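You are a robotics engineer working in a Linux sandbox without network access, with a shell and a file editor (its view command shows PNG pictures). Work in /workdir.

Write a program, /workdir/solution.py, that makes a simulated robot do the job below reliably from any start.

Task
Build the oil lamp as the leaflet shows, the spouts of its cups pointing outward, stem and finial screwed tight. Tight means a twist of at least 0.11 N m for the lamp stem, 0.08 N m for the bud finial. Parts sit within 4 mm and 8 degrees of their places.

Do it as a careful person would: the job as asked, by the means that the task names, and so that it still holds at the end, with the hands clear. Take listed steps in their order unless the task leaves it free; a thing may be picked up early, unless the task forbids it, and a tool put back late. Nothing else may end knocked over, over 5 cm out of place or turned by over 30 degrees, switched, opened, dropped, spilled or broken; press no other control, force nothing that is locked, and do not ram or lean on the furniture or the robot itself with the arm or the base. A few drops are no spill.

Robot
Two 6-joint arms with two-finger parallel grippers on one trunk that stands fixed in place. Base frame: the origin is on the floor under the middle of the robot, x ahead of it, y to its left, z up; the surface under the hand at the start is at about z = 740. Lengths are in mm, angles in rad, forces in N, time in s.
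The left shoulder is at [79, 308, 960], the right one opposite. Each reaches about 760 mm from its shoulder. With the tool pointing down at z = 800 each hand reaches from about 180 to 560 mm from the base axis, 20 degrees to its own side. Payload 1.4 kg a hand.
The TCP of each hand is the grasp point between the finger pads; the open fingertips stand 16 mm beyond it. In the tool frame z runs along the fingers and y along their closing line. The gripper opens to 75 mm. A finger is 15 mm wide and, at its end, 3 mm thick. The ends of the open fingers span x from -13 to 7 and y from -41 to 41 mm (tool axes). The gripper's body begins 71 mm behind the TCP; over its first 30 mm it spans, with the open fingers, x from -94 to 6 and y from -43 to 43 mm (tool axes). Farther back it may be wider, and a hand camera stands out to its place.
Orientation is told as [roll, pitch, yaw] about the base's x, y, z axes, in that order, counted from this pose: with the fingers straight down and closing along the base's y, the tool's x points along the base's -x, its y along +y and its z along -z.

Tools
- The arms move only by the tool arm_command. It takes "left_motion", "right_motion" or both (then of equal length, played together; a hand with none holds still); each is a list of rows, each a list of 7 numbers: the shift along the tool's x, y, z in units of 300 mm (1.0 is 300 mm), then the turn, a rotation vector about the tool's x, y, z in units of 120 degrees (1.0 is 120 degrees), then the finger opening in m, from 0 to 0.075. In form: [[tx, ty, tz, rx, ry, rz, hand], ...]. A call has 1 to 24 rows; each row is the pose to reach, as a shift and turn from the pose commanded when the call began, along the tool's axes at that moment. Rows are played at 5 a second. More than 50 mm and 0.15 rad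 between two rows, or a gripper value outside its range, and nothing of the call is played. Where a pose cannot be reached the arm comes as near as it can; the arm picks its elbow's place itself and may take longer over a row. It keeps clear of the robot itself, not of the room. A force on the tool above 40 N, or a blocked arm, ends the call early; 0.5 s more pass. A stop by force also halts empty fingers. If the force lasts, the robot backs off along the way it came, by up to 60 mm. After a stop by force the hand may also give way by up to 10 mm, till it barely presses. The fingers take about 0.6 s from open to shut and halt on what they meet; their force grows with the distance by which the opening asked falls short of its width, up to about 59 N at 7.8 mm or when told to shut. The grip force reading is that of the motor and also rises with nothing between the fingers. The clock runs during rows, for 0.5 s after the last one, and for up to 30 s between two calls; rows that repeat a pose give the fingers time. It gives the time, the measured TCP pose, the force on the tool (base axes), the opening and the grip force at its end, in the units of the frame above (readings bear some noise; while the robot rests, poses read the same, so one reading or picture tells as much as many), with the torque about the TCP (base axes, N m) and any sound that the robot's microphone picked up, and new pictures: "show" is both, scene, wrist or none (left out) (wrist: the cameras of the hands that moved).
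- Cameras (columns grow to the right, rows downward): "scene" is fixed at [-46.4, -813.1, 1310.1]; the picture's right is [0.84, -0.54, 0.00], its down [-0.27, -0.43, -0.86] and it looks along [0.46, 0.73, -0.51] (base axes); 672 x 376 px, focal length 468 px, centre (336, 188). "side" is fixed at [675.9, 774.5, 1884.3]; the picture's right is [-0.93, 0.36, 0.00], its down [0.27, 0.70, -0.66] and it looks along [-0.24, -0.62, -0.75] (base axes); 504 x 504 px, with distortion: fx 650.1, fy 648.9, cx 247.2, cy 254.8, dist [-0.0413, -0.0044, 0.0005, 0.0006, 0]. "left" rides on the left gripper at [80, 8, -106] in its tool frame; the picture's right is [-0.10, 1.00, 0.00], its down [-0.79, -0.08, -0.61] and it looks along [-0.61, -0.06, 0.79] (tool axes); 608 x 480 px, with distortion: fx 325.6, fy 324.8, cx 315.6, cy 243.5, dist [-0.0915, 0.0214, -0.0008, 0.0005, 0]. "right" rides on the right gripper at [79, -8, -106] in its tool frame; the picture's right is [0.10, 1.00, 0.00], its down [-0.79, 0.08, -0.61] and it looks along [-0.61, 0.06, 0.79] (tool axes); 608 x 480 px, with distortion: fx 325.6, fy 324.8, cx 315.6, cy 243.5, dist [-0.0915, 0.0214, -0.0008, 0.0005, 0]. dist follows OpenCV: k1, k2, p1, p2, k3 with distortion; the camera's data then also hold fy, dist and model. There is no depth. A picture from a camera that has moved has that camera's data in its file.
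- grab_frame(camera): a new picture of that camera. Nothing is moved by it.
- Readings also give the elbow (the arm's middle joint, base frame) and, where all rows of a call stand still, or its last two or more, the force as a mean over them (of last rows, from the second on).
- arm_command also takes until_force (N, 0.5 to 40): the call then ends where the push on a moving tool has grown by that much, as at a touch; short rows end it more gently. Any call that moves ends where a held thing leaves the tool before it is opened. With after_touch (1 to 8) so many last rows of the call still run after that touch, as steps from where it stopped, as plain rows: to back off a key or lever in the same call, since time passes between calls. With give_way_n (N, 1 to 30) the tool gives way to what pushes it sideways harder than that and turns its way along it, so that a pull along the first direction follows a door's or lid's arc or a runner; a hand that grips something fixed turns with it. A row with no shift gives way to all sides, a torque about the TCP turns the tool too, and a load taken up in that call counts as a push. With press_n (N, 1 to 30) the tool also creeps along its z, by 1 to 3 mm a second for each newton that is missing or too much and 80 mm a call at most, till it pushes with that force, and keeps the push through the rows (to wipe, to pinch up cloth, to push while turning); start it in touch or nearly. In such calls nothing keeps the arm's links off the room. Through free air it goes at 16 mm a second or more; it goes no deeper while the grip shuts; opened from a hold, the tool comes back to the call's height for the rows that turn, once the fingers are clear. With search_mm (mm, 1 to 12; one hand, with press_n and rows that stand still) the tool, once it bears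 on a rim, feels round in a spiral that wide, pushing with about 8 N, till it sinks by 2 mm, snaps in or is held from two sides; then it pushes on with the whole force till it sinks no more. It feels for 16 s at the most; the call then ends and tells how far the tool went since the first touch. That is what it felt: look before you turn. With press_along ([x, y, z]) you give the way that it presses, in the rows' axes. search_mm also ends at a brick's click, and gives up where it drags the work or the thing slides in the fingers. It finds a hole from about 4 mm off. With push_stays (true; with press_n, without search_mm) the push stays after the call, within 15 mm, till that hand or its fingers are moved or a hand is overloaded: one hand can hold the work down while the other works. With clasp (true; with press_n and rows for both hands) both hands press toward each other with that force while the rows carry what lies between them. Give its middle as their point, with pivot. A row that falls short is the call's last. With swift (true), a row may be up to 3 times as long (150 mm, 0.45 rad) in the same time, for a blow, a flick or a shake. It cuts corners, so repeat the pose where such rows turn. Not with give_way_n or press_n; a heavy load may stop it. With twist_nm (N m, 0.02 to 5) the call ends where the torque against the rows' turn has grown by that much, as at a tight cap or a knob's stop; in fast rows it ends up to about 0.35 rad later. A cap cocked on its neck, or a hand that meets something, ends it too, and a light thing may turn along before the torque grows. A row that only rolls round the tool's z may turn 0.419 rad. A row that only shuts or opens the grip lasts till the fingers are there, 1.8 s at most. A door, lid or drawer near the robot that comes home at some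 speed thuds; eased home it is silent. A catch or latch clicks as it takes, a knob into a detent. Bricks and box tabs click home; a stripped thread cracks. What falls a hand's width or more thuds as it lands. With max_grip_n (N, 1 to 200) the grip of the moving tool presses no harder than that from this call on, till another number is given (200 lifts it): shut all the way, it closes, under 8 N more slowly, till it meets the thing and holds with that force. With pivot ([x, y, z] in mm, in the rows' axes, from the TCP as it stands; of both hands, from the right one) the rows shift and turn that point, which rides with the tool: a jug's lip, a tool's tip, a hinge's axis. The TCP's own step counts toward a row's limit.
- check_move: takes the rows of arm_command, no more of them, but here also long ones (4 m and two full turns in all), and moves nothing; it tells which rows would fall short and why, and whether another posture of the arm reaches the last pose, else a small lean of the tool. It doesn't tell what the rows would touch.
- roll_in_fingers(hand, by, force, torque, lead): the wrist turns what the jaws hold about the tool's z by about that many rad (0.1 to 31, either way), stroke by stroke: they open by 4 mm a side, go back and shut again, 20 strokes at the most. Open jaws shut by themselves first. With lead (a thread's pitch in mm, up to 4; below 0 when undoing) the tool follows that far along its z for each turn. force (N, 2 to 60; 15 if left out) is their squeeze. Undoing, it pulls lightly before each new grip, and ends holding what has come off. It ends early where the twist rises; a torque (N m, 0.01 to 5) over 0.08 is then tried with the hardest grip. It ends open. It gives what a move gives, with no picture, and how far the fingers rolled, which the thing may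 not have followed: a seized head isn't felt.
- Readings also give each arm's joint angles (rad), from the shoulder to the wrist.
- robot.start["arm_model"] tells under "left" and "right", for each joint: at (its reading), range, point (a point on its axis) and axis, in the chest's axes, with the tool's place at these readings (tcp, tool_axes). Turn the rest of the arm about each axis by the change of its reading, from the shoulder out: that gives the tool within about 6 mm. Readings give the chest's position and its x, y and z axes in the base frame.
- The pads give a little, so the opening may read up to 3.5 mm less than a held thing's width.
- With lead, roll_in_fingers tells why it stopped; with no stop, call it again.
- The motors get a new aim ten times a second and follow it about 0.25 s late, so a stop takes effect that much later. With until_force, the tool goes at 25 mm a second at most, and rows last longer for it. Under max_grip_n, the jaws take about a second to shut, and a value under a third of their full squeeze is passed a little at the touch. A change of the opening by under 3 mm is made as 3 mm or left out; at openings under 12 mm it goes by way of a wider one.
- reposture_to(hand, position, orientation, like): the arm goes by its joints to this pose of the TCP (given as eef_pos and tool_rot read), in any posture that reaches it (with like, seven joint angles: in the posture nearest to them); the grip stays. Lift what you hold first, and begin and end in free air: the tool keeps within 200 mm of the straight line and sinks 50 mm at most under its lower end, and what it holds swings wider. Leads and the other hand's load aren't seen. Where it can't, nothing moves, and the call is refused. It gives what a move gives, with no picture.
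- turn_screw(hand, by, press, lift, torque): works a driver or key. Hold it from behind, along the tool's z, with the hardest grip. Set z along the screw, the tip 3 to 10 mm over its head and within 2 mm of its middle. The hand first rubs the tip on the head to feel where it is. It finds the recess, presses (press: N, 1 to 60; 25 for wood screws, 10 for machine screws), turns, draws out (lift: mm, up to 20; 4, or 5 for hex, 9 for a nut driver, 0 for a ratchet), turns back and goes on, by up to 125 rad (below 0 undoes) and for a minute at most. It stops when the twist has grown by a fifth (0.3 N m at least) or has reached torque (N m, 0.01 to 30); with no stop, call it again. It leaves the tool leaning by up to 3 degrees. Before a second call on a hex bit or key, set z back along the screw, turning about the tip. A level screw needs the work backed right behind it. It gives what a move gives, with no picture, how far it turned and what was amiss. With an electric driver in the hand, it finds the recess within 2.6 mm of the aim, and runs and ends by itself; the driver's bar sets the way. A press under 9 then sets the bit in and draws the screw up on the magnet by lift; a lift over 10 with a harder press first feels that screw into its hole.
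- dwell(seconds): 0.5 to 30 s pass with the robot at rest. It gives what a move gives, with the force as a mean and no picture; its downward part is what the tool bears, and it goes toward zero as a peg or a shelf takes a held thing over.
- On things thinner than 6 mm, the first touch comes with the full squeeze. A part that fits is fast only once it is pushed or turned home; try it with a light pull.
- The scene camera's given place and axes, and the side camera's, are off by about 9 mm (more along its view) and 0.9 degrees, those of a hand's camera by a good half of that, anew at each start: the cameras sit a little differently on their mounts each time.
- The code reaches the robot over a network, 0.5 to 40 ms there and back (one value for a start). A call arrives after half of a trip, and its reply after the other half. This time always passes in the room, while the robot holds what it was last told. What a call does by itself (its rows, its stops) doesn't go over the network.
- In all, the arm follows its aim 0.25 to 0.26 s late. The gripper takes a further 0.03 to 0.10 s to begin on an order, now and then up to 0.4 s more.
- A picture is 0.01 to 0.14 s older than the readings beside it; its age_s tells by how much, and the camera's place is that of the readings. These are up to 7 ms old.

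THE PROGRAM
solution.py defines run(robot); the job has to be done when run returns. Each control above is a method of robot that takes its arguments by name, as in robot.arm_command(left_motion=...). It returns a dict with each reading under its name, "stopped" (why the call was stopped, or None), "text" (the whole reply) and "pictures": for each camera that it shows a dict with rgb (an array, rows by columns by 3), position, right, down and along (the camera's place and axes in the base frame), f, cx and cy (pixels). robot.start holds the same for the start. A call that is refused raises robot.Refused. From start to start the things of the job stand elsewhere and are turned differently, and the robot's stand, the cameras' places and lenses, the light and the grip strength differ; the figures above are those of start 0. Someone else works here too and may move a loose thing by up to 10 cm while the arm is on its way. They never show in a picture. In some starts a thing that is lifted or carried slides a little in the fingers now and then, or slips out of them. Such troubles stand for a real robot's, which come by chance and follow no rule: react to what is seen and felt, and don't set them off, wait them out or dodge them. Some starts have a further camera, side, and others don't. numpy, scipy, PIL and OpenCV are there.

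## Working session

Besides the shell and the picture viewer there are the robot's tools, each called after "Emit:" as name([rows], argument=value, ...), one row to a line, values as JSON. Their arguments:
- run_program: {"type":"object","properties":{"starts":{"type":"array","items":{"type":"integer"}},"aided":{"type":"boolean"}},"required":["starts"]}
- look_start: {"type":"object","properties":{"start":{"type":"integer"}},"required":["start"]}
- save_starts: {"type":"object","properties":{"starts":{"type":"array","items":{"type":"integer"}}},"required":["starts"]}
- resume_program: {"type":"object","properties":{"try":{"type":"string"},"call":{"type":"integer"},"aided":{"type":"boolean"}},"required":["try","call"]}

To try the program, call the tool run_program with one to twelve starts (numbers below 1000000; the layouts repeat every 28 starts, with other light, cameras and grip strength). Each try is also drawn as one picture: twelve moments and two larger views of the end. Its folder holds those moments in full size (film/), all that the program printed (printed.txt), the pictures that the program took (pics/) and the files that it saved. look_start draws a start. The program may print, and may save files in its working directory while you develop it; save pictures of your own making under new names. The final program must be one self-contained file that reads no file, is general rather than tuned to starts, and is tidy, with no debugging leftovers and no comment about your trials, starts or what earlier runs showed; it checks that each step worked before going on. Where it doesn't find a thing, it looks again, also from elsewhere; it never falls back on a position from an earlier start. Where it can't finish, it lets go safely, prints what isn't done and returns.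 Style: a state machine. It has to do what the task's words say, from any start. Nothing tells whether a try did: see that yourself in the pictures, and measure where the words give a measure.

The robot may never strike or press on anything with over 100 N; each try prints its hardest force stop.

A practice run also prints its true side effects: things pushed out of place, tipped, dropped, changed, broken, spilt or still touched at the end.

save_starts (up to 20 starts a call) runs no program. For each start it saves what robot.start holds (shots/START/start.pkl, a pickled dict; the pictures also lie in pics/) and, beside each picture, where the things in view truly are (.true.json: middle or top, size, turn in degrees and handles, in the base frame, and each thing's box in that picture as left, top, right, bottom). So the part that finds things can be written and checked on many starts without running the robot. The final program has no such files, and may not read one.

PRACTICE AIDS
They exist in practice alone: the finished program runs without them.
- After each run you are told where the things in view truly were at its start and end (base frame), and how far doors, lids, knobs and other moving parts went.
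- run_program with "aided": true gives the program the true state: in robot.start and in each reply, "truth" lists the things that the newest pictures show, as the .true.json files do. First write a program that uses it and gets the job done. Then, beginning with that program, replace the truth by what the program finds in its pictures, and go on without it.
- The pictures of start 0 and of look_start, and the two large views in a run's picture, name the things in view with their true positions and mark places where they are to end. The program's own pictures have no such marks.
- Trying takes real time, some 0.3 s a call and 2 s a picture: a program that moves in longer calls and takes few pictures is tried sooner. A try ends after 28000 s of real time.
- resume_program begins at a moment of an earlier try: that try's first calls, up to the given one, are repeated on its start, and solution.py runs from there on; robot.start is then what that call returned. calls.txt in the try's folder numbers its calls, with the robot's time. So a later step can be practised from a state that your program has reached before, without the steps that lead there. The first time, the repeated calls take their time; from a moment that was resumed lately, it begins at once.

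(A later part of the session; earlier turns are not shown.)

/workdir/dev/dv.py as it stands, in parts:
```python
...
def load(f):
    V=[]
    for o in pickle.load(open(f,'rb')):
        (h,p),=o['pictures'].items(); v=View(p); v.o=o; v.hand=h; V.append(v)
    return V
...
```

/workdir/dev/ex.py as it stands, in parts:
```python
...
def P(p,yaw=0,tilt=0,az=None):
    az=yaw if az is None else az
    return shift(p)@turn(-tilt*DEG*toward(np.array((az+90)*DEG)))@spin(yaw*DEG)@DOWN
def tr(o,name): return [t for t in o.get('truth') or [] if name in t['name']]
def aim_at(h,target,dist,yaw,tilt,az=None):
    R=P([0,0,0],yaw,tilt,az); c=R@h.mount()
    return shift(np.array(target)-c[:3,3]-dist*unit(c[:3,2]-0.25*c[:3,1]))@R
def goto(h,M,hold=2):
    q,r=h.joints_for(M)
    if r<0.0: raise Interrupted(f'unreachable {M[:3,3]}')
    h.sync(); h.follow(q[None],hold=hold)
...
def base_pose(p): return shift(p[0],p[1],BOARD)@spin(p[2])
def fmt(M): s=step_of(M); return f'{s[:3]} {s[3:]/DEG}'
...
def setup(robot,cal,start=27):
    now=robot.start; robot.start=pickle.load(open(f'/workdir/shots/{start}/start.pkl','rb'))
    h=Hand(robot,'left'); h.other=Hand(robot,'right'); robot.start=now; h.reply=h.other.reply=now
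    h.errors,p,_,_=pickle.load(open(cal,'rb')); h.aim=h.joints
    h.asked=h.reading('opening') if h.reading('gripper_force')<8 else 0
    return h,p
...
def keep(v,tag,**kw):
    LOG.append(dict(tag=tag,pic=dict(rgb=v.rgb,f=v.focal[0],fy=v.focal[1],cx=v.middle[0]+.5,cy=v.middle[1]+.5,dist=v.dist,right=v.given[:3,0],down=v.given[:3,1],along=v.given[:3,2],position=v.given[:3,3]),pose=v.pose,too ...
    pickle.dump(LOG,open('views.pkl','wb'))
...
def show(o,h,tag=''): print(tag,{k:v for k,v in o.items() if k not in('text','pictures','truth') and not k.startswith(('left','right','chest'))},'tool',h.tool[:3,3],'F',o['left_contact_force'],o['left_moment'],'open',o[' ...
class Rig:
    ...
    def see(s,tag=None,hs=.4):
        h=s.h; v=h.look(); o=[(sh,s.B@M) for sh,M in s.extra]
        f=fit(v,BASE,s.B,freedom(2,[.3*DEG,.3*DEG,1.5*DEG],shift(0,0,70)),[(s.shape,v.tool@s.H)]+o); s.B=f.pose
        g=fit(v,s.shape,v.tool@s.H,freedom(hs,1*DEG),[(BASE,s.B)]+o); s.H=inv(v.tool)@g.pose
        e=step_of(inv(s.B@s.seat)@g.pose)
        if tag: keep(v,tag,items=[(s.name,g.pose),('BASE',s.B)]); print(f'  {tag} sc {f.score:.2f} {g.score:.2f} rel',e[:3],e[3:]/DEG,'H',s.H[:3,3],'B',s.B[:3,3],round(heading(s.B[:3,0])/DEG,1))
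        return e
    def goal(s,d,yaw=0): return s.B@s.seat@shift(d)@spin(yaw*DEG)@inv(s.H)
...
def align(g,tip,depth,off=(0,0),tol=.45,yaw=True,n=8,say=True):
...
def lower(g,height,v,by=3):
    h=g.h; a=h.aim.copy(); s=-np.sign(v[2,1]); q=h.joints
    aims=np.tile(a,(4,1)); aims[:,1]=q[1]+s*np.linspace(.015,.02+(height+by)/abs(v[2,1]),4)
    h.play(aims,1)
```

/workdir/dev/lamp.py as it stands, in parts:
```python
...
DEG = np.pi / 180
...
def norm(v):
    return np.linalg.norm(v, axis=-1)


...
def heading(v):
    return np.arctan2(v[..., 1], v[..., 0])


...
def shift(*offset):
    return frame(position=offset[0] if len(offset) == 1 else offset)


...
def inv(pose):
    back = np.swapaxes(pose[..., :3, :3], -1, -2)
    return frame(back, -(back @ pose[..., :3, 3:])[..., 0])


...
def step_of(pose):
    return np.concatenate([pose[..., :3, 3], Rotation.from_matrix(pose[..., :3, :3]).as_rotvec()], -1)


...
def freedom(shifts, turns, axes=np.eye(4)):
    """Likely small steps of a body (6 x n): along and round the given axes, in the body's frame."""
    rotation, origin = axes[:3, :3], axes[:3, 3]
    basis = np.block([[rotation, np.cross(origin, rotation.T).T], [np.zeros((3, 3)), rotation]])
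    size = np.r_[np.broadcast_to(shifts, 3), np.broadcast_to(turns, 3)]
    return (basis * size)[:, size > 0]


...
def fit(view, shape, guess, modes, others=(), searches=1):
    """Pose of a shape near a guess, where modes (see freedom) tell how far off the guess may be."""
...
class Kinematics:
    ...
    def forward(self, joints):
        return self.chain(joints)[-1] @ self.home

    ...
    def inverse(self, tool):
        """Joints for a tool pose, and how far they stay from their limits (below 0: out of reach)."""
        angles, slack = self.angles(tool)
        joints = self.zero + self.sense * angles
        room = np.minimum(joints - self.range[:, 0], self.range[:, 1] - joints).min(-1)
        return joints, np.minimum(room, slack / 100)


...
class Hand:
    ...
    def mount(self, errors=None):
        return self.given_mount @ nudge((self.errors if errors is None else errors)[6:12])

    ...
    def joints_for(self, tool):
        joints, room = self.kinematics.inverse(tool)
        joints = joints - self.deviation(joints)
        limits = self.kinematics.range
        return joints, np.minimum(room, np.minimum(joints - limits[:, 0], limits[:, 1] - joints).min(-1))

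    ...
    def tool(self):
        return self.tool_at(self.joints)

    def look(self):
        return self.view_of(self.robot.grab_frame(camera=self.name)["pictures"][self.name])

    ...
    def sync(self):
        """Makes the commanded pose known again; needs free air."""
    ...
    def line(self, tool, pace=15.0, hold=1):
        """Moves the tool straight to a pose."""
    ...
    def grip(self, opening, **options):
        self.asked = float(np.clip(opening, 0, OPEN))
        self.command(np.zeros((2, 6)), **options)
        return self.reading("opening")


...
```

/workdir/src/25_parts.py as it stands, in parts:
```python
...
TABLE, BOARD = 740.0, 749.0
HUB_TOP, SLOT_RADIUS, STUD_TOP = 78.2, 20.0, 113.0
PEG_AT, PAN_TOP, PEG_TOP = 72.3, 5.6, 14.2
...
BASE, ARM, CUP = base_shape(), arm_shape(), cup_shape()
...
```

```bash
cd /workdir; cat dev/ex.py dev/dv.py; cat solution.py; cat tools/build.py tools/truth.py tools/vw.py
```

```text
"helpers for aided experiments"
from dv import *
def P(p,yaw=0,tilt=0,az=None):
    az=yaw if az is None else az
    return shift(p)@turn(-tilt*DEG*toward(np.array((az+90)*DEG)))@spin(yaw*DEG)@DOWN
def tr(o,name): return [t for t in o.get('truth') or [] if name in t['name']]
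def aim_at(h,target,dist,yaw,tilt,az=None):
    R=P([0,0,0],yaw,tilt,az); c=R@h.mount()
    return shift(np.array(target)-c[:3,3]-dist*unit(c[:3,2]-0.25*c[:3,1]))@R
def goto(h,M,hold=2):
    q,r=h.joints_for(M)
    if r<0.0: raise Interrupted(f'unreachable {M[:3,3]}')
    h.sync(); h.follow(q[None],hold=hold)
def finger_fit(h,v):
    b=v.blockers; v.blockers=[]
    f=fit(v,b[0][0],v.tool,freedom([4,4,6],.6*DEG,h.mount()),searches=2); v.blockers=b
    return (h,inv(v.pose)@f.pose,whitening(f.information,freedom(.3,.2*DEG))),f.score
def base_pose(p): return shift(p[0],p[1],BOARD)@spin(p[2])
def fmt(M): s=step_of(M); return f'{s[:3]} {s[3:]/DEG}'
def quick_cal(h,place,n=10):
    S=[];F=[];places=[np.array(place,float)]; c=np.array([*place[:2],800]); az=heading(c-h.shoulder)/DEG; rng=np.random.default_rng(0); k=0
    while len(S)<n and k<300:
        k+=1; M=aim_at(h,c,rng.uniform(230,300),az+rng.uniform(-100,100),rng.uniform(-8,25),az+rng.uniform(-60,60))
        if h.joints_for(M)[1]<0.05 or M[2,3]<895: continue
        goto(h,M); v=h.look()
        if len(F)<3:
            f,sc=finger_fit(h,v); F.append(f); print('finger',sc,fmt(inv(h.given_mount)@inv(f[1])))
            places=calibrate([h],S,F,places); h.locate(v)
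        g=base_pose(places[0]); w=1 if len(S)>2 else 3
        f=fit(v,BASE,g,freedom(4*w,1*DEG*w,shift(0,0,50)),searches=2); print('base',f.score,f.count,fmt(inv(g)@f.pose))
        if f.score>0.4:
            S.append((h,0,v.joints,inv(v.pose)@f.pose,whitening(f.information,freedom(.5,.15*DEG,inv(f.pose)@v.tool))))
            t=time.time(); places=calibrate([h],S,F,places)
    print('errors',h.errors[:6]/DEG,h.errors[6:9],h.errors[9:]/DEG,places,time.time()-t)
    return places[0]
def setup(robot,cal,start=27):
    now=robot.start; robot.start=pickle.load(open(f'/workdir/shots/{start}/start.pkl','rb'))
    h=Hand(robot,'left'); h.other=Hand(robot,'right'); robot.start=now; h.reply=h.other.reply=now
    h.errors,p,_,_=pickle.load(open(cal,'rb')); h.aim=h.joints
    h.asked=h.reading('opening') if h.reading('gripper_force')<8 else 0
    return h,p
LOG=[]
def keep(v,tag,**kw):
    LOG.append(dict(tag=tag,pic=dict(rgb=v.rgb,f=v.focal[0],fy=v.focal[1],cx=v.middle[0]+.5,cy=v.middle[1]+.5,dist=v.dist,right=v.given[:3,0],down=v.given[:3,1],along=v.given[:3,2],position=v.given[:3,3]),pose=v.pose,tool=v.tool,opening=v.opening,**kw))
    pickle.dump(LOG,open('views.pkl','wb'))
def views(f):
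    V=[]
    for d in pickle.load(open(f,'rb')):
        v=View(d['pic'],d['pose']); v.tool=d['tool']; v.opening=d['opening']; v.last_row=345; v.blockers=[(finger_shape(v.opening),v.tool)]; v.d=d; V.append(v)
    return V
def settle(h,M,n=4,tol=0.7):
    for i in range(n):
        e=step_of(inv(M)@h.tool); print('   settle',e[:3],e[3:]/DEG)
        if norm(e[:3])<tol and norm(e[3:])<0.012: break
        if i==n-1: break
        d=h.joints_for(M)[0]-h.joints; off=h.aim-h.joints
        lead=np.where(abs(d)>0.003,np.where(off*np.sign(d)>0.8*h.DRAG,off,np.sign(d)*h.DRAG*0.9),off-d)
        h.play((h.joints+d+lead)[None],1)
def show(o,h,tag=''): print(tag,{k:v for k,v in o.items() if k not in('text','pictures','truth') and not k.startswith(('left','right','chest'))},'tool',h.tool[:3,3],'F',o['left_contact_force'],o['left_moment'],'open',o['left_opening'],o['left_gripper_force'])
class Rig:
    def __init__(s,h,B,shape,H,name,seat):
        s.h,s.B,s.shape,s.H,s.name,s.seat=h,B,shape,H,name,seat; s.extra=[]
    def see(s,tag=None,hs=.4):
        h=s.h; v=h.look(); o=[(sh,s.B@M) for sh,M in s.extra]
        f=fit(v,BASE,s.B,freedom(2,[.3*DEG,.3*DEG,1.5*DEG],shift(0,0,70)),[(s.shape,v.tool@s.H)]+o); s.B=f.pose
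        g=fit(v,s.shape,v.tool@s.H,freedom(hs,1*DEG),[(BASE,s.B)]+o); s.H=inv(v.tool)@g.pose
        e=step_of(inv(s.B@s.seat)@g.pose)
        if tag: keep(v,tag,items=[(s.name,g.pose),('BASE',s.B)]); print(f'  {tag} sc {f.score:.2f} {g.score:.2f} rel',e[:3],e[3:]/DEG,'H',s.H[:3,3],'B',s.B[:3,3],round(heading(s.B[:3,0])/DEG,1))
        return e
    def goal(s,d,yaw=0): return s.B@s.seat@shift(d)@spin(yaw*DEG)@inv(s.H)
def tipjac(h,tip):
    q=h.joints; T0=h.tool; J=h.kinematics.jacobian(q+h.deviation(q)); w=T0[:3,:3]@J[3:]; v=T0[:3,:3]@J[:3]+np.cross(w.T,tip-T0[:3,3]).T
    return v,w
BREAK=np.array([.007,.026,.016,.0125,.011,.0125])
def align(g,tip,depth,off=(0,0),tol=.45,yaw=True,n=8,say=True):
    h=g.h; extra=np.zeros(6); last=None; log=[]
    rest=h.joints; h.play(rest[None],0)
    for i in range(n):
        g.see(); Pp=h.tool@g.H; S=g.B@g.seat; t=apply(Pp,tip); m=apply(S,np.add(tip,[*off,depth])); v,w=tipjac(h,t)
        ya=step_of(S@inv(Pp))[5] if yaw else 0
        x=np.linalg.solve(np.r_[v,w[2:]][:,[1,3,4,5]],np.r_[m-t,ya]); height=t[2]-m[2]
        err=(v[:,3:5]@x[1:3])[:2]; log.append(f'({err[0]:.1f},{err[1]:.1f},{ya/DEG:.1f},h{height:.1f})')
        if norm(err)<tol and abs(ya)<1*DEG or i==n-1: break
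        d=np.r_[0,0,0,x[1:]]; d[abs(d)<[1,1,1,.0013,.0013,.008]]=0
        if last is not None:
            stuck=(last*d>0)&(abs(d)>.6*abs(last)); extra[stuck]+=.002; extra[last*d<0]=np.maximum(extra[last*d<0]-.001,-.003)
        last=d; q=h.joints; q[:3]=rest[:3]
        h.play(np.array([q+d+np.sign(d)*(BREAK+extra)]*2+[q+d]),0)
    if say: print('  align',*log)
    return height,v
def lower(g,height,v,by=3):
    h=g.h; a=h.aim.copy(); s=-np.sign(v[2,1]); q=h.joints
    aims=np.tile(a,(4,1)); aims[:,1]=q[1]+s*np.linspace(.015,.02+(height+by)/abs(v[2,1]),4)
    h.play(aims,1)
import sys,pickle,inspect,os,time,json
sys.path.insert(0,'/workdir/tools')
from lamp import *
np.set_printoptions(precision=2,suppress=True,linewidth=200)
COL=[(255,255,0),(0,255,0),(255,0,255),(255,80,0),(0,160,255)]
def draw(view,items,sc=3,crop=None,px=2):
    im=cv2.resize(view.rgb[:,:,::-1],None,fx=sc,fy=sc,interpolation=cv2.INTER_CUBIC); U=[]
    for k,(shape,M) in enumerate(items):
        uv=Contour(view,shape,M,[o for j,o in enumerate(items) if j!=k],px).pixels; U.append(uv)
        for u in (uv+0.5)*sc-0.5: im[int(round(u[1])),int(round(u[0]))]=COL[k%5]
    if isinstance(crop,str):
        u=U[0] if crop=='auto' else np.concatenate(U)
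        crop=[*np.maximum(u.min(0)-12,0).astype(int),*(u.max(0)+12).astype(int)] if len(u) else None
    if crop is not None: im=im[int(crop[1]*sc):int(crop[3]*sc),int(crop[0]*sc):int(crop[2]*sc)]
    return im
def label(im,t):
    im=im.copy(); cv2.putText(im,str(t),(3,12),0,0.42,(0,255,255)); return im
def tile(ims,cols,out='/workdir/tmp/a.png'):
    rows=[]
    for i in range(0,len(ims),cols):
        h=max(x.shape[0] for x in ims[i:i+cols]); rows.append(np.hstack([cv2.copyMakeBorder(x,0,h-x.shape[0]+2,0,2,0) for x in ims[i:i+cols]]))
    w=max(r.shape[1] for r in rows); cv2.imwrite(out,np.vstack([cv2.copyMakeBorder(r,0,0,0,w-r.shape[1],0) for r in rows]))
def slab(view,M,x0,x1,z0,z1,sc=8,face=True,y=0,gain=1.0):
    if face: M=M@spin(heading(apply(inv(M),view.pose[:3,3]))+np.pi/2)
    A,B=np.meshgrid(np.arange(x0,x1,1/sc),np.arange(z1,z0,-1/sc))
    uv=view.project(apply(M,np.stack([A,0*A+y,B],-1)))
    im=np.clip(cv2.remap(view.rgb[:,:,::-1],uv.astype(np.float32),None,cv2.INTER_CUBIC)*float(gain),0,255).astype(np.uint8)
    for x in range(int(np.ceil(x0/5))*5,int(x1),5):
        for z in range(int(np.ceil(z0/5))*5,int(z1),5):
            cv2.circle(im,(int((x-x0)*sc),int((z1-z)*sc)),1,(255,255,0) if x%10==0 and z%10==0 else (255,0,0),-1)
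            if x==int(np.ceil(x0/5))*5 and z%10==0: cv2.putText(im,str(z),(0,int((z1-z)*sc)+4),0,0.4,(0,255,255))
        if x%10==0: cv2.putText(im,str(x),(int((x-x0)*sc)-8,im.shape[0]-4),0,0.4,(0,255,255))
    return im
def refine(build,par,views,poses,fixed=(),sigs=(2,1.5,1,1,0.8,0.7,0.7),others=None,sd=2,prior=(30,30,30,.3,.3,.3),quiet=False):
    par=dict(par); names=[k for k in par if k not in fixed]; poses=list(poses); p0=np.array([par[k] for k in names],float); m=len(names)
    for sig in sigs:
        S=build(**par); dS=[build(**{**par,k:par[k]+0.01}) for k in names]
        dV=np.array([(d.points-S.points)/0.01 for d in dS]); dL=np.array([(d.lines-S.lines)/0.01 for d in dS]); rows=[]
        for i,(v,M) in enumerate(zip(views,poses)):
            c=Contour(v,S,M,others[i] if others else (),2); k,u=c.src
            seg=np.zeros((m,len(k),2,3)); seg[:,k>=0]=dV[:,S.edges[k[k>=0]]]
            if (k<0).any(): seg[:,k<0]=dL[:,-1-k[k<0]]
            dP=seg[:,:,0]*(1-u[:,None])+seg[:,:,1]*u[:,None]; J=c.jacobian()
            rows.append((np.c_[(dP*J[None,:,:3]).sum(2).T,J],*c.edges(2.5*sig+2)))
        x=np.zeros(m+6*len(views)); cur=np.array([par[k] for k in names],float)
        for it in range(5):
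            A=np.diag(np.r_[np.ones(m)/sd**2,np.tile(1/np.array(prior,float)**2,len(views))]); b=np.zeros(len(x)); b[:m]=(p0-cur)/sd**2; sc=[]
            for i,(J,pos,w) in enumerate(rows):
                ix=np.r_[:m,m+6*i:m+6*i+6]; r=J@x[ix]; d,k=nearest_edges(pos,w,r,sig)
                A[np.ix_(ix,ix)]+=(J.T*k)@J; b[ix]+=J.T@(k*d); sc.append(agreement(pos,w,r).mean())
            x=np.linalg.solve(A,b)
        for j,k in enumerate(names): par[k]=par[k]+x[j]
        poses=[M@nudge(x[m+6*i:m+6*i+6]) for i,M in enumerate(poses)]
    if not quiet: print('scores',np.array(sc)); print(', '.join(f'{k}={par[k]:.2f}' for k in par)); print('sd',np.sqrt(np.diag(np.linalg.inv(A)))[:m])
    return par,poses
def load(f):
    V=[]
    for o in pickle.load(open(f,'rb')):
        (h,p),=o['pictures'].items(); v=View(p); v.o=o; v.hand=h; V.append(v)
    return V
def defaults(f): return {k:v.default for k,v in inspect.signature(f).parameters.items()}
def seek(v,S,M,sh=6,tu=.04,others=()):
    return max((fit(v,S,M,freedom(sh,tu,shift(S.centre)),others,2) for k in range(3)),key=lambda f:f.score).pose
import sys; sys.path.insert(0,'/workdir/dev')
from ex import *
def run(robot):
    sys.stdout=open('out.txt','w',buffering=1)
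    h,p=setup(robot,'/workdir/tmp/cal27.pkl'); H=pickle.load(open('/workdir/tmp/H.pkl','rb'))
    g=Rig(h,base_pose(p),ARM,H,'ARM',shift(19.5,0,HUB_TOP)); h.sync()
    for k,(dx,dy) in enumerate([(0,0)]*6+[(1,0),(-1,0),(0,1),(0,-1),(1.5,0),(-1.5,0),(0,1.5),(0,-1.5)]):
        print('TRY',dx,dy)
        h.line(g.goal([dx,dy,45])); g.see(); h.line(g.goal([dx+1.5,dy-1,23]),5)
        height,v=align(g,[0,0,-16],16,(dx,dy))
        lower(g,height,v); e=g.see(); print('  low',e[:3],e[3:]/DEG,h.reading('contact_force'),end='')
        h.line(g.goal([dx,dy,-6]),3); e=g.see(); print('  end',e[:3],h.reading('contact_force'))
        h.line(shift(0,0,30)@h.tool,4)
import glob,sys,re
src=''.join(open(f).read() for f in sorted(glob.glob('/workdir/src/*.py')))
open('/workdir/dev/lamp.py','w').write(src)
if 'final' in sys.argv:
    out=''.join(l for l in src.splitlines(True) if not l.rstrip().endswith('#DEV'))
    open('/workdir/solution.py','w').write(out.rstrip()+'\n')
import json,glob,sys
def things(s):
    out=[]
    for c in ['scene','right','left','side']:
        try: d=json.load(open(f'/workdir/shots/{s}/pics/000_{c}.true.json'))
        except FileNotFoundError: continue
        for t in d['things']:
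            if not any(o['name']==t['name'] and o['centre']==t['centre'] for o in out): out.append(t)
    return out
if __name__=='__main__':
    for s in map(int,sys.argv[1:]):
        print('--',s)
        for t in sorted(things(s),key=lambda t:t['name']):
            print('  ',t['name'],t['centre'],t['size'],t['yaw'],t['tilt'],t['foot_top_z'],{k:v for k,v in t.items() if k not in('name','centre','size','yaw','tilt','foot_top_z','box')} or '')
import sys; sys.path.insert(0,'/workdir/dev')
from ex import *
import lamp
V=views(sys.argv[1]); cols=int(sys.argv[2]); sc=float(sys.argv[3]); crop=list(map(int,sys.argv[4].split(','))); idx=list(map(int,sys.argv[5:])) or range(len(V))
ims=[]
for i in idx:
    d=V[i].d; items=[(getattr(lamp,n),M) for n,M in d.get('items',[])] or ([(ARM,d['M'])] if 'M' in d else [])
    ims.append(label(draw(V[i],items,sc,crop,3),f"{i} {d['tag']}"))
tile(ims,cols)
```

View /workdir/shots/27/pics/000_scene.png

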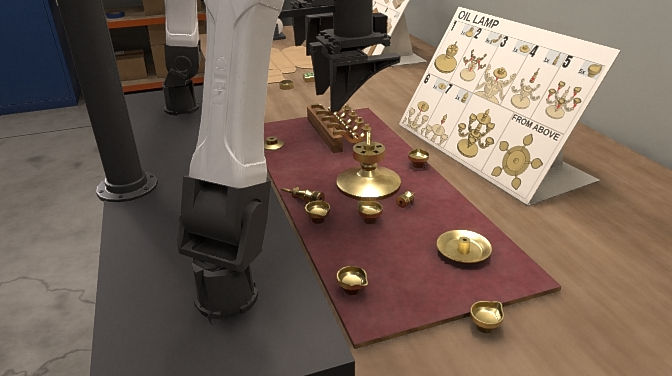

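```bash
cd /workdir; ls tmp data pics shots/27/pics; python tools/truth.py 27 0; cat runs/016_start27/calls.txt | tail -30
```

```text
data:
cal.pkl
close0.pkl
close15.pkl

pics:

shots/27/pics:
000_left.json
000_left.png
000_left.true.json
000_right.json
000_right.png
000_right.true.json
000_scene.json
000_scene.png
000_scene.true.json
000_side.json
000_side.png
000_side.true.json

tmp:
H.pkl
P.pkl
a.png
b.png
c.png
cal27.pkl
scenes0.png
scenes1.png
scenes2.png
scenes3.png
t1.py
t10.py
t11.py
t12.py
t13.py
t14.py
t15.py
t16.py
t17.py
t2.py
t3.py
t4.py
t5.py
t6.py
t7.py
t8.py
t9.py
-- 27
   bud finial [416.0, -38.0, 760.0] [22.0, 22.0, 43.0] -150.0 90 [749.0, 772.0] 
   lamp arm [404.0, 384.0, 780.0] [88.0, 22.0, 39.0] 0.0 2 [758.0, 801.0] 
   lamp arm [404.0, 342.0, 780.0] [88.0, 22.0, 39.0] 0.0 2 [758.0, 801.0] 
   lamp arm [404.0, 300.0, 780.0] [88.0, 22.0, 39.0] 0.0 2 [758.0, 801.0] 
   lamp arm [404.0, 258.0, 780.0] [88.0, 22.0, 39.0] 0.0 2 [758.0, 801.0] 
   lamp arm [404.0, 216.0, 780.0] [88.0, 22.0, 39.0] 0.0 2 [758.0, 801.0] 
   lamp stem [236.0, 43.0, 761.0] [26.0, 26.0, 90.0] 129.0 93 [745.0, 776.0] 
   locking collar [239.0, 289.0, 757.0] [53.0, 53.0, 16.0] 126.0 0 [749.0, 765.0] 
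   oil cup [328.0, -64.0, 762.0] [50.0, 42.0, 27.0] 114.0 0 [749.0, 776.0] 
   oil cup [386.0, -342.0, 753.0] [50.0, 42.0, 27.0] 20.0 0 [740.0, 767.0] 
   oil cup [240.0, -226.0, 762.0] [50.0, 42.0, 27.0] -63.0 0 [749.0, 776.0] 
   oil cup [501.0, 88.0, 762.0] [50.0, 42.0, 27.0] 64.0 0 [749.0, 776.0] 
   oil cup [246.0, -39.0, 762.0] [50.0, 42.0, 27.0] -84.0 0 [749.0, 776.0] 
   oil lamp base [375.0, 50.0, 805.0] [124.0, 124.0, 113.0] -90.0 0 [749.0, 862.0] 
   red felt board [365.0, 50.0, 762.0] [740.0, 320.0, 45.0] -90.0 0 [740.0, 785.0] 
   top dish [434.0, -201.0, 761.0] [84.0, 84.0, 24.0] -169.0 0 [749.0, 773.0] 
-- 0
   bud finial [349.0, -474.0, 758.0] [22.0, 22.0, 43.0] -115.0 68 [740.0, 777.0] 
   lamp arm [404.0, 234.0, 780.0] [88.0, 22.0, 39.0] 0.0 2 [758.0, 801.0] 
   lamp arm [404.0, 192.0, 780.0] [88.0, 22.0, 39.0] 0.0 2 [758.0, 801.0] 
   lamp arm [404.0, 150.0, 780.0] [88.0, 22.0, 39.0] 0.0 2 [758.0, 801.0] 
   lamp arm [404.0, 108.0, 780.0] [88.0, 22.0, 39.0] 0.0 2 [758.0, 801.0] 
   lamp arm [404.0, 66.0, 780.0] [88.0, 22.0, 39.0] 0.0 2 [758.0, 801.0] 
   lamp stem [521.0, -118.0, 758.0] [26.0, 26.0, 90.0] -89.0 82 [735.0, 782.0] 
   locking collar [301.0, 123.0, 757.0] [53.0, 53.0, 16.0] 175.0 0 [749.0, 765.0] 
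   oil cup [233.0, -79.0, 762.0] [50.0, 42.0, 27.0] -35.0 0 [749.0, 776.0] 
   oil cup [538.0, -293.0, 754.0] [50.0, 42.0, 27.0] 128.0 64 [719.0, 788.0] 
   oil cup [286.0, -332.0, 762.0] [50.0, 42.0, 27.0] -45.0 0 [749.0, 776.0] 
   oil cup [263.0, -208.0, 762.0] [50.0, 42.0, 27.0] 173.0 0 [749.0, 776.0] 
   oil cup [391.0, -331.0, 762.0] [50.0, 42.0, 27.0] 112.0 0 [749.0, 776.0] 
   oil lamp base [375.0, -100.0, 805.0] [124.0, 124.0, 113.0] -90.0 0 [749.0, 862.0] 
   red pill case [280.0, 525.0, 749.0] [48.0, 48.0, 18.0] 90.0 0 [740.0, 758.0] 
   top dish [453.0, -438.0, 761.0] [84.0, 84.0, 24.0] -117.0 0 [749.0, 773.0] 
38 60.6 s arm_command
39 61.5 s arm_command
40 62.4 s arm_command
41 63.5 s arm_command
42 64.5 s arm_command
43 65.4 s arm_command
44 66.3 s arm_command
45 66.3 s grab_frame
46 67.4 s arm_command
47 67.4 s grab_frame
48 69.2 s arm_command
49 69.2 s grab_frame
50 71.3 s arm_command
51 71.3 s grab_frame
52 72.4 s dwell
53 73.2 s reposture_to
54 75.5 s arm_command
55 76.2 s reposture_to
56 79.7 s arm_command
57 80.4 s reposture_to
58 82.1 s arm_command
59 82.1 s grab_frame
60 84.1 s arm_command
61 84.1 s grab_frame
62 84.9 s reposture_to
63 89.0 s arm_command
64 90.5 s arm_command
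65 91.9 s arm_command
66 91.9 s grab_frame
67 92.9 s dwell
```

```bash
cd /workdir; sed -i 's/HUB_TOP, SLOT_RADIUS, STUD_TOP = 78.2, 20.0, 113.0/HUB_TOP, SLOT_RADIUS, STUD_TOP = 78.2, 19.5, 113.0/' src/25_parts.py; python tools/build.py; cat > solution.py <<'EOF'
import sys; sys.path.insert(0,'/workdir/dev')
from ex import *
def run(robot):
    sys.stdout=open('out.txt','w',buffering=1)
    h,p=setup(robot,'/workdir/tmp/cal27.pkl'); H=pickle.load(open('/workdir/tmp/H.pkl','rb'))
    g=Rig(h,base_pose(p),ARM,H,'ARM',shift(19.5,0,HUB_TOP)); h.sync()
    h.line(g.goal([0,0,45])); g.see(); h.line(g.goal([1.5,-1,23]),5)
    height,v=align(g,[0,0,-16],16)
    lower(g,height,v); e=g.see('low')
    h.line(g.goal([0,0,-6]),3); e=g.see('end')
    h.line(g.goal([0,0,0]),3); e=g.see('relaxed')
    h.grip(30); show(h.reply,h)
    h.line(shift(0,0,60)@h.tool,10); v=h.look()
    f=fit(v,BASE,g.B,freedom(2,[.3*DEG,.3*DEG,1.5*DEG],shift(0,0,70)),[(ARM,g.B@g.seat)]); a=fit(v,ARM,f.pose@g.seat,freedom(1,2*DEG),[(BASE,f.pose)])
    print('released',f.score,a.score,fmt(inv(f.pose@g.seat)@a.pose)); keep(v,'rel',items=[('ARM',a.pose),('BASE',f.pose)])
    h.grip(75); h.line(shift(0,0,30)@h.tool)
    rng=np.random.default_rng(0)
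    for name,c,n in (('stem',(238,44,760),7),('finial',(418,-39,760),6),('collar',(239,289,757),4)):
        az=heading(np.array(c)-h.shoulder)/DEG; k=0
        h.line(P([*h.tool[:2,3],915],az,5) if 0 else shift(0,0,max(0,905-h.tool[2,3]))@h.tool)
        for i in range(2000):
            M=aim_at(h,c,rng.uniform(150,185),az+rng.uniform(-110,110),rng.uniform(0,40),az+rng.uniform(-80,80))
            cam=(M@h.mount())[:3,3]
            if h.joints_for(M)[1]<0.05 or M[2,3]<795 or cam[2]<850 or norm(M[:2,3]-p[:2])<125 or norm(cam[:2]-p[:2])<90: continue
            U=shift(0,0,max(0,900-M[2,3]))@M
            if h.joints_for(U)[1]<0.02: continue
            goto(h,U,0); h.line(M,30,2); v=h.look(); keep(v,name); h.line(U,30,0); k+=1
            if k==n: break
        o=robot.grab_frame(camera='left'); print(tr(o,name))
EOF
```

```text
(no output)
```

Emit:
resume_program(try="016_start27", call=67, aided=true)

```text
start 27: the program crashed; ended at 115 s after 22 calls; force stops 0; side effects: none; picture: runs/021_start27/film.png
truly, at the start (base frame, mm): lamp arm middle [404.0, 384.0, 780.0], turned 0.0 degrees; oil cup middle [328.0, -64.0, 762.0], turned 114.0 degrees; lamp arm middle [404.0, 342.0, 780.0], turned 0.0 degrees; oil cup middle [386.0, -342.0, 753.0], turned 20.0 degrees; lamp arm middle [404.0, 300.0, 780.0], turned 0.0 degrees; oil cup middle [240.0, -226.0, 762.0], turned -63.0 degrees; lamp arm middle [404.0, 258.0, 780.0], turned 0.0 degrees; oil cup middle [501.0, 88.0, 762.0], turned 64.0 degrees; lamp arm middle [404.0, 216.0, 780.0], turned 0.0 degrees; oil cup middle [246.0, -39.0, 762.0], turned -84.0 degrees; locking collar middle [239.0, 289.0, 757.0], turned 126.0 degrees; top dish middle [434.0, -201.0, 761.0],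 turned -169.0 degrees; lamp stem middle [236.0, 43.0, 761.0], turned 129.0 degrees; bud finial middle [416.0, -38.0, 760.0], turned -150.0 degrees; oil lamp base middle [375.0, 50.0, 805.0], turned -90.0 degrees; red felt board middle [365.0, 50.0, 762.0], turned -90.0 degrees
truly, at the end (base frame, mm): lamp arm middle [404.0, 384.0, 780.0], turned 0.0 degrees; oil cup middle [328.0, -64.0, 762.0], turned 114.0 degrees; lamp arm middle [404.0, 342.0, 780.0], turned 0.0 degrees; oil cup middle [386.0, -342.0, 753.0], turned 20.0 degrees; lamp arm middle [404.0, 300.0, 780.0], turned 0.0 degrees; oil cup middle [240.0, -226.0, 762.0], turned -63.0 degrees; lamp arm middle [404.0, 258.0, 780.0], turned 0.0 degrees; oil cup middle [501.0, 88.0, 762.0], turned 64.0 degrees; lamp arm middle [434.0, 50.0, 821.0], turned 0.0 degrees; oil cup middle [246.0, -39.0, 762.0], turned -84.0 degrees; locking collar middle [239.0, 289.0, 757.0], turned 126.0 degrees; top dish middle [434.0, -201.0, 761.0], turned -169.0 degrees; lamp stem middle [238.0, 44.0, 760.0], turned 53.0 degrees; bud finial middle [418.0, -39.0, 760.0], turned -63.0 degrees; oil lamp base middle [375.0, 50.0, 805.0], turned -90.0 degrees; red felt board middle [365.0, 50.0, 762.0], turned -90.0 degrees
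Traceback (most recent call last):
  File "solution.py", line 27, in run
    goto(h,U,0); h.line(M,30,2); v=h.look(); keep(v,name); h.line(U,30,0); k+=1
                 ~~~~~~^^^^^^^^
  File "/workdir/dev/lamp.py", line 599, in line
    self.follow(joints, 45.0, hold)
    ~~~~~~~~~~~^^^^^^^^^^^^^^^^^^^^
  File "/workdir/dev/lamp.py", line 589, in follow
    self.play(np.array(aims[1:]), hold)
    ~~~~~~~~~^^^^^^^^^^^^^^^^^^^^^^^^^^
  File "/workdir/dev/lamp.py", line 575, in play
    raise Interrupted(trouble)
lamp.Interrupted: left hand out of reach, approached as far as the arm can
```

```bash
cd /workdir; cat runs/021_start27/out.txt; python tools/vw.py runs/021_start27/views.pkl 3 1 0,0,608,350
```

```text
  align (1.9,0.8,0.4,h8.8) (-0.3,-0.1,0.4,h8.4)
  low sc 0.68 0.55 rel [-0.34  0.5  14.84] [ 1.06  0.35 -0.57] H [ 3.17 -0.08 16.26] B [368.99  46.49 749.44] -0.6
  end sc 0.68 0.56 rel [-0.16 -0.02  0.16] [ 0.22 -0.05 -0.17] H [ 3.14 -0.08 16.27] B [370.3   46.88 749.03] -0.4
  relaxed sc 0.67 0.56 rel [-0.13  0.01  0.19] [ 0.02  0.02 -0.03] H [ 3.14 -0.09 16.28] B [370.09  46.75 749.42] -0.3
 {'stopped': None, 'time': 104.9} tool [392.81  43.93 844.93] F [0.1, -0.5, 0.1] [-0.04, -0.02, 0.0] open 30.4 0.0
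released 0.6662184500501062 0.552489138005032 [ 0.13 -0.03  0.03] [-0.24  1.91  0.04]
```

View /workdir/tmp/a.png

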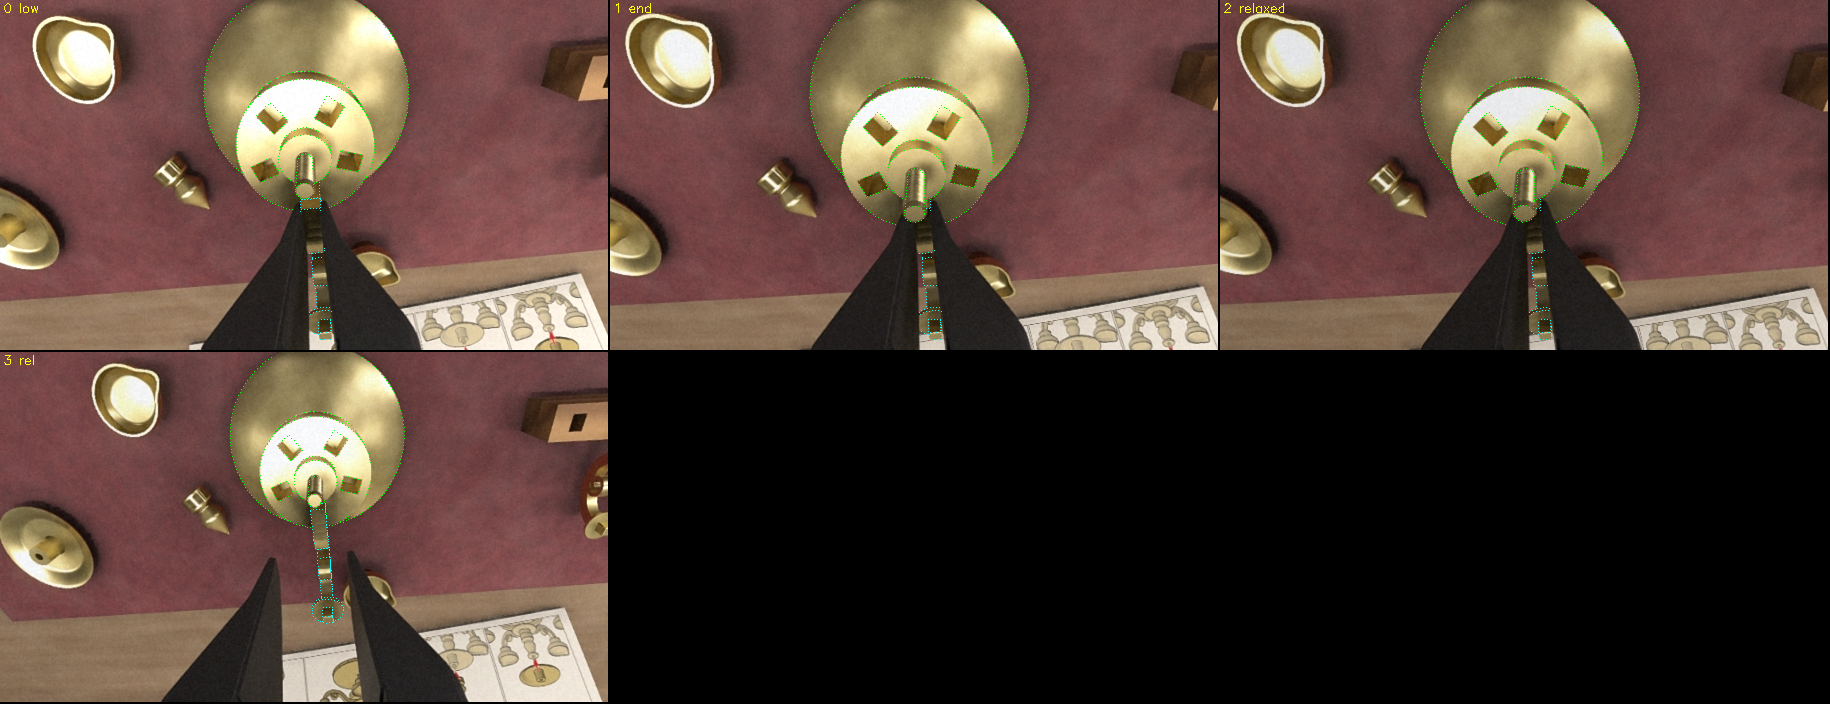

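View /workdir/runs/021_start27/film.png

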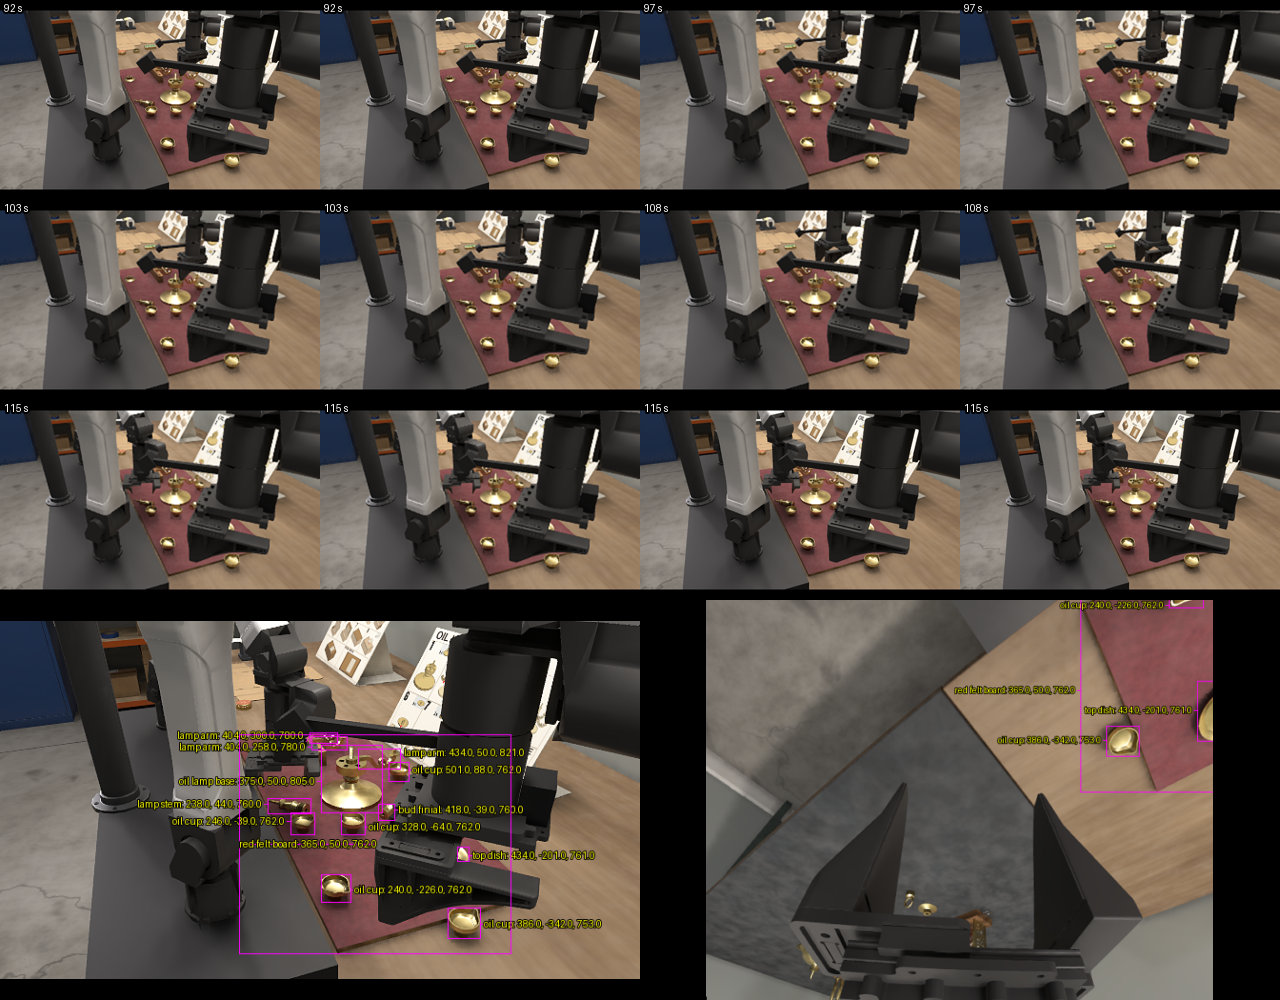

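```bash
cd /workdir; cat runs/021_start27/calls.txt | tail -8; cat > solution.py <<'EOF'
import sys; sys.path.insert(0,'/workdir/dev')
from ex import *
def check(h,M):
    q,r=h.joints_for(M); st=step_of(inv(h.kinematics.forward(h.aim))@h.kinematics.forward(q))
    o=h.robot.check_move(left_motion=[[*(st[:3]/300),*(st[3:]/120/DEG),0.075]])
    return r,o['text']
def run(robot):
    sys.stdout=open('out.txt','w',buffering=1)
    h,p=setup(robot,'/workdir/tmp/cal27.pkl'); h.sync(); print(h.tool[:3,3])
    for x,y,z,yaw,tilt,az in [(238,44,765,0,0,0),(238,44,765,-55,0,0),(238,44,765,-150,0,0),(238,44,765,40,0,0),(200,44,765,0,0,0),(170,0,765,0,0,0),(238,0,800,0,30,0),(238,0,800,0,45,0),(238,0,800,-90,45,0),(238,0,800,-90,45,-90),(200,100,800,0,30,0),(238,300,765,0,0,0),(238,300,765,0,40,0),(238,300,765,90,0,0),(238,200,765,0,45,0),(300,-100,800,-60,20,-60),(250,-200,800,-60,30,-60),(150,-100,850,-90,0,0),(100,0,850,-90,0,0)]:
        print((x,y,z,yaw,tilt,az),*check(h,P([x,y,z],yaw,tilt,az)))
EOF
```

```text
82 104.9 s arm_command
83 107.0 s arm_command
84 107.0 s grab_frame
85 108.4 s arm_command
86 109.5 s arm_command
87 110.5 s arm_command
88 113.8 s arm_command
89 114.9 s arm_command
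```

Emit:
resume_program(try="021_start27", call=86)

```text
start 27: the program ran to its end; ended at 110 s after 20 calls; force stops 0; side effects: none; picture: runs/022_start27/film.png
truly, at the start (base frame, mm): lamp arm middle [404.0, 384.0, 780.0], turned 0.0 degrees; oil cup middle [328.0, -64.0, 762.0], turned 114.0 degrees; lamp arm middle [404.0, 342.0, 780.0], turned 0.0 degrees; oil cup middle [386.0, -342.0, 753.0], turned 20.0 degrees; lamp arm middle [404.0, 300.0, 780.0], turned 0.0 degrees; oil cup middle [240.0, -226.0, 762.0], turned -63.0 degrees; lamp arm middle [404.0, 258.0, 780.0], turned 0.0 degrees; oil cup middle [501.0, 88.0, 762.0], turned 64.0 degrees; lamp arm middle [404.0, 216.0, 780.0], turned 0.0 degrees; oil cup middle [246.0, -39.0, 762.0], turned -84.0 degrees; locking collar middle [239.0, 289.0, 757.0], turned 126.0 degrees; top dish middle [434.0, -201.0, 761.0], turned -169.0 degrees; lamp stem middle [236.0, 43.0, 761.0], turned 129.0 degrees; bud finial middle [416.0, -38.0, 760.0], turned -150.0 degrees; oil lamp base middle [375.0, 50.0, 805.0], turned -90.0 degrees; red felt board middle [365.0, 50.0, 762.0], turned -90.0 degrees
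truly, at the end (base frame, mm): lamp arm middle [404.0, 384.0, 780.0], turned 0.0 degrees; oil cup middle [328.0, -64.0, 762.0], turned 114.0 degrees; lamp arm middle [404.0, 342.0, 780.0], turned 0.0 degrees; oil cup middle [386.0, -342.0, 753.0], turned 20.0 degrees; lamp arm middle [404.0, 300.0, 780.0], turned 0.0 degrees; oil cup middle [240.0, -226.0, 762.0], turned -63.0 degrees; lamp arm middle [404.0, 258.0, 780.0], turned 0.0 degrees; oil cup middle [501.0, 88.0, 762.0], turned 64.0 degrees; lamp arm middle [434.0, 50.0, 821.0], turned 0.0 degrees; oil cup middle [246.0, -39.0, 762.0], turned -84.0 degrees; locking collar middle [239.0, 289.0, 757.0], turned 126.0 degrees; top dish middle [434.0, -201.0, 761.0], turned -169.0 degrees; lamp stem middle [238.0, 44.0, 760.0], turned 53.0 degrees; bud finial middle [418.0, -39.0, 760.0], turned -63.0 degrees; oil lamp base middle [375.0, 50.0, 805.0], turned -90.0 degrees; red felt board middle [365.0, 50.0, 762.0], turned -90.0 degrees
```

```bash
cd /workdir; cat runs/022_start27/out.txt | cut -c1-420
```

```text
[391.03  45.58 932.14]
(238, 44, 765, 0, 0, 0) 0.9901192751742149 every row is in reach
(238, 44, 765, -55, 0, 0) 0.952499000450159 every row is in reach
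(238, 44, 765, -150, 0, 0) 0.539226993010552 left hand would fall short: row 1 (row 1: the arm would meet the robot's body; short by 38.0 mm and 0.454 rad; no clear posture reaches the last pose from here; it does with the tool turned by [-0.262, 0.454, 0.0] rad about the base axes)
(238, 44, 765, 40, 0, 0) 0.5389382404063852 every row is in reach
(200, 44, 765, 0, 0, 0) 0.9059327126086458 every row is in reach
(170, 0, 765, 0, 0, 0) 0.9623621909701816 every row is in reach
(238, 0, 800, 0, 30, 0) 0.9197432596564976 left hand would fall short: row 1 (row 1: the arm would meet the robot's body; short by 16.0 mm and 0.035 rad; no clear posture reaches the last pose from here; it does with the tool turned by [-0.157, 0.192, -0.105] rad about the base axes)
(238, 0, 800, 0, 45, 0) 0.7723760147976746 left hand would fall short: row 1 (row 1: the arm would meet the robot's body; short by 43.0 mm and 0.175 rad; no clear posture reaches the last pose from here; it does with the tool turned by [0.0, 0.524, 0.0] rad about the base axes)
(238, 0, 800, -90, 45, 0) 0.7446298240649494 left hand would fall short: row 1 (row 1: the arm would meet the robot's body; short by 15.0 mm and 0.122 rad; no clear posture reaches the last pose from here)
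(238, 0, 800, -90, 45, -90) 0.5439678807062363 every row is in reach
(200, 100, 800, 0, 30, 0) 0.4648819103936175 left hand would fall short: row 1 (row 1: the arm would meet the robot's body; short by 18.0 mm and 0.035 rad; no clear posture reaches the last pose from here; it does with the tool turned by [-0.157, 0.192, -0.105] rad about the base axes)
(238, 300, 765, 0, 0, 0) 0.4963750196596255 every row is in reach
(238, 300, 765, 0, 40, 0) -0.1746885437107144 left hand would fall short: row 1 (row 1: the arm would meet the robot's body; short by 96.0 mm and 0.209 rad; no clear posture reaches the last pose from here)
(238, 300, 765, 90, 0, 0) 0.340306703133896 every row is in reach
(238, 200, 765, 0, 45, 0) -0.036389458411104414 left hand would fall short: row 1 (row 1: the arm would meet the robot's body; short by 83.0 mm and 0.244 rad; no clear posture reaches the last pose from here)
(300, -100, 800, -60, 20, -60) 1.0163812903507554 every row is in reach
(250, -200, 800, -60, 30, -60) 0.7680690383517594 every row is in reach
(150, -100, 850, -90, 0, 0) 0.4292169641221659 left hand would fall short: row 1 (row 1: the arm would meet the robot's body; short by 63.0 mm and 0.332 rad; no clear posture reaches the last pose from here)
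(100, 0, 850, -90, 0, 0) 0.6722481620405101 left hand would fall short: row 1 (row 1: the arm would meet the robot's body; short by 101.0 mm and 0.524 rad; no clear posture reaches the last pose from here)
```

```bash
cd /workdir; cat > solution.py <<'EOF'
import sys; sys.path.insert(0,'/workdir/dev')
from ex import *
def run(robot):
    sys.stdout=open('out.txt','w',buffering=1)
    h,p=setup(robot,'/workdir/tmp/cal27.pkl'); h.sync(); K=h.kinematics; rng=np.random.default_rng(0); D=[]; t=time.time()
    while len(D)<900 and time.time()-t<450:
        M=P([rng.uniform(170,360),rng.uniform(-200,450),rng.uniform(755,960)],rng.uniform(-180,180),rng.uniform(0,55),rng.uniform(-180,180))
        q,r=K.inverse(M)
        if r<0.03: continue
        qs=np.linspace(h.aim,q,9)[1:]
        st=step_of(inv(K.forward(h.aim))@K.forward(qs))
        if norm(st[:,3:]).max()>2.9: continue
        try: o=robot.check_move(left_motion=np.c_[st[:,:3]/300,st[:,3:]/120/DEG,[0.075]*8].tolist())
        except robot.Refused as e: print(e); continue
        D.append((q,M,o['text'])); 
    pickle.dump(D,open('/workdir/tmp/reach.pkl','wb')); print(len(D),time.time()-t)
EOF
```

```text
(no output)
```

Emit:
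resume_program(try="021_start27", call=86)

```text
start 27: the program ran to its end; ended at 113 s after 901 calls; force stops 0; side effects: none; picture: runs/023_start27/film.png
truly, at the start (base frame, mm): lamp arm middle [404.0, 384.0, 780.0], turned 0.0 degrees; oil cup middle [328.0, -64.0, 762.0], turned 114.0 degrees; lamp arm middle [404.0, 342.0, 780.0], turned 0.0 degrees; oil cup middle [386.0, -342.0, 753.0], turned 20.0 degrees; lamp arm middle [404.0, 300.0, 780.0], turned 0.0 degrees; oil cup middle [240.0, -226.0, 762.0], turned -63.0 degrees; lamp arm middle [404.0, 258.0, 780.0], turned 0.0 degrees; oil cup middle [501.0, 88.0, 762.0], turned 64.0 degrees; lamp arm middle [404.0, 216.0, 780.0], turned 0.0 degrees; oil cup middle [246.0, -39.0, 762.0], turned -84.0 degrees; locking collar middle [239.0, 289.0, 757.0], turned 126.0 degrees; top dish middle [434.0, -201.0, 761.0], turned -169.0 degrees; lamp stem middle [236.0, 43.0, 761.0], turned 129.0 degrees; bud finial middle [416.0, -38.0, 760.0], turned -150.0 degrees; oil lamp base middle [375.0, 50.0, 805.0], turned -90.0 degrees; red felt board middle [365.0, 50.0, 762.0], turned -90.0 degrees
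truly, at the end (base frame, mm): lamp arm middle [404.0, 384.0, 780.0], turned 0.0 degrees; oil cup middle [328.0, -64.0, 762.0], turned 114.0 degrees; lamp arm middle [404.0, 342.0, 780.0], turned 0.0 degrees; oil cup middle [386.0, -342.0, 753.0], turned 20.0 degrees; lamp arm middle [404.0, 300.0, 780.0], turned 0.0 degrees; oil cup middle [240.0, -226.0, 762.0], turned -63.0 degrees; lamp arm middle [404.0, 258.0, 780.0], turned 0.0 degrees; oil cup middle [501.0, 88.0, 762.0], turned 64.0 degrees; lamp arm middle [434.0, 50.0, 821.0], turned 0.0 degrees; oil cup middle [246.0, -39.0, 762.0], turned -84.0 degrees; locking collar middle [239.0, 289.0, 757.0], turned 126.0 degrees; top dish middle [434.0, -201.0, 761.0], turned -169.0 degrees; lamp stem middle [238.0, 44.0, 760.0], turned 53.0 degrees; bud finial middle [418.0, -39.0, 760.0], turned -63.0 degrees; oil lamp base middle [375.0, 50.0, 805.0], turned -90.0 degrees; red felt board middle [365.0, 50.0, 762.0], turned -90.0 degrees
```

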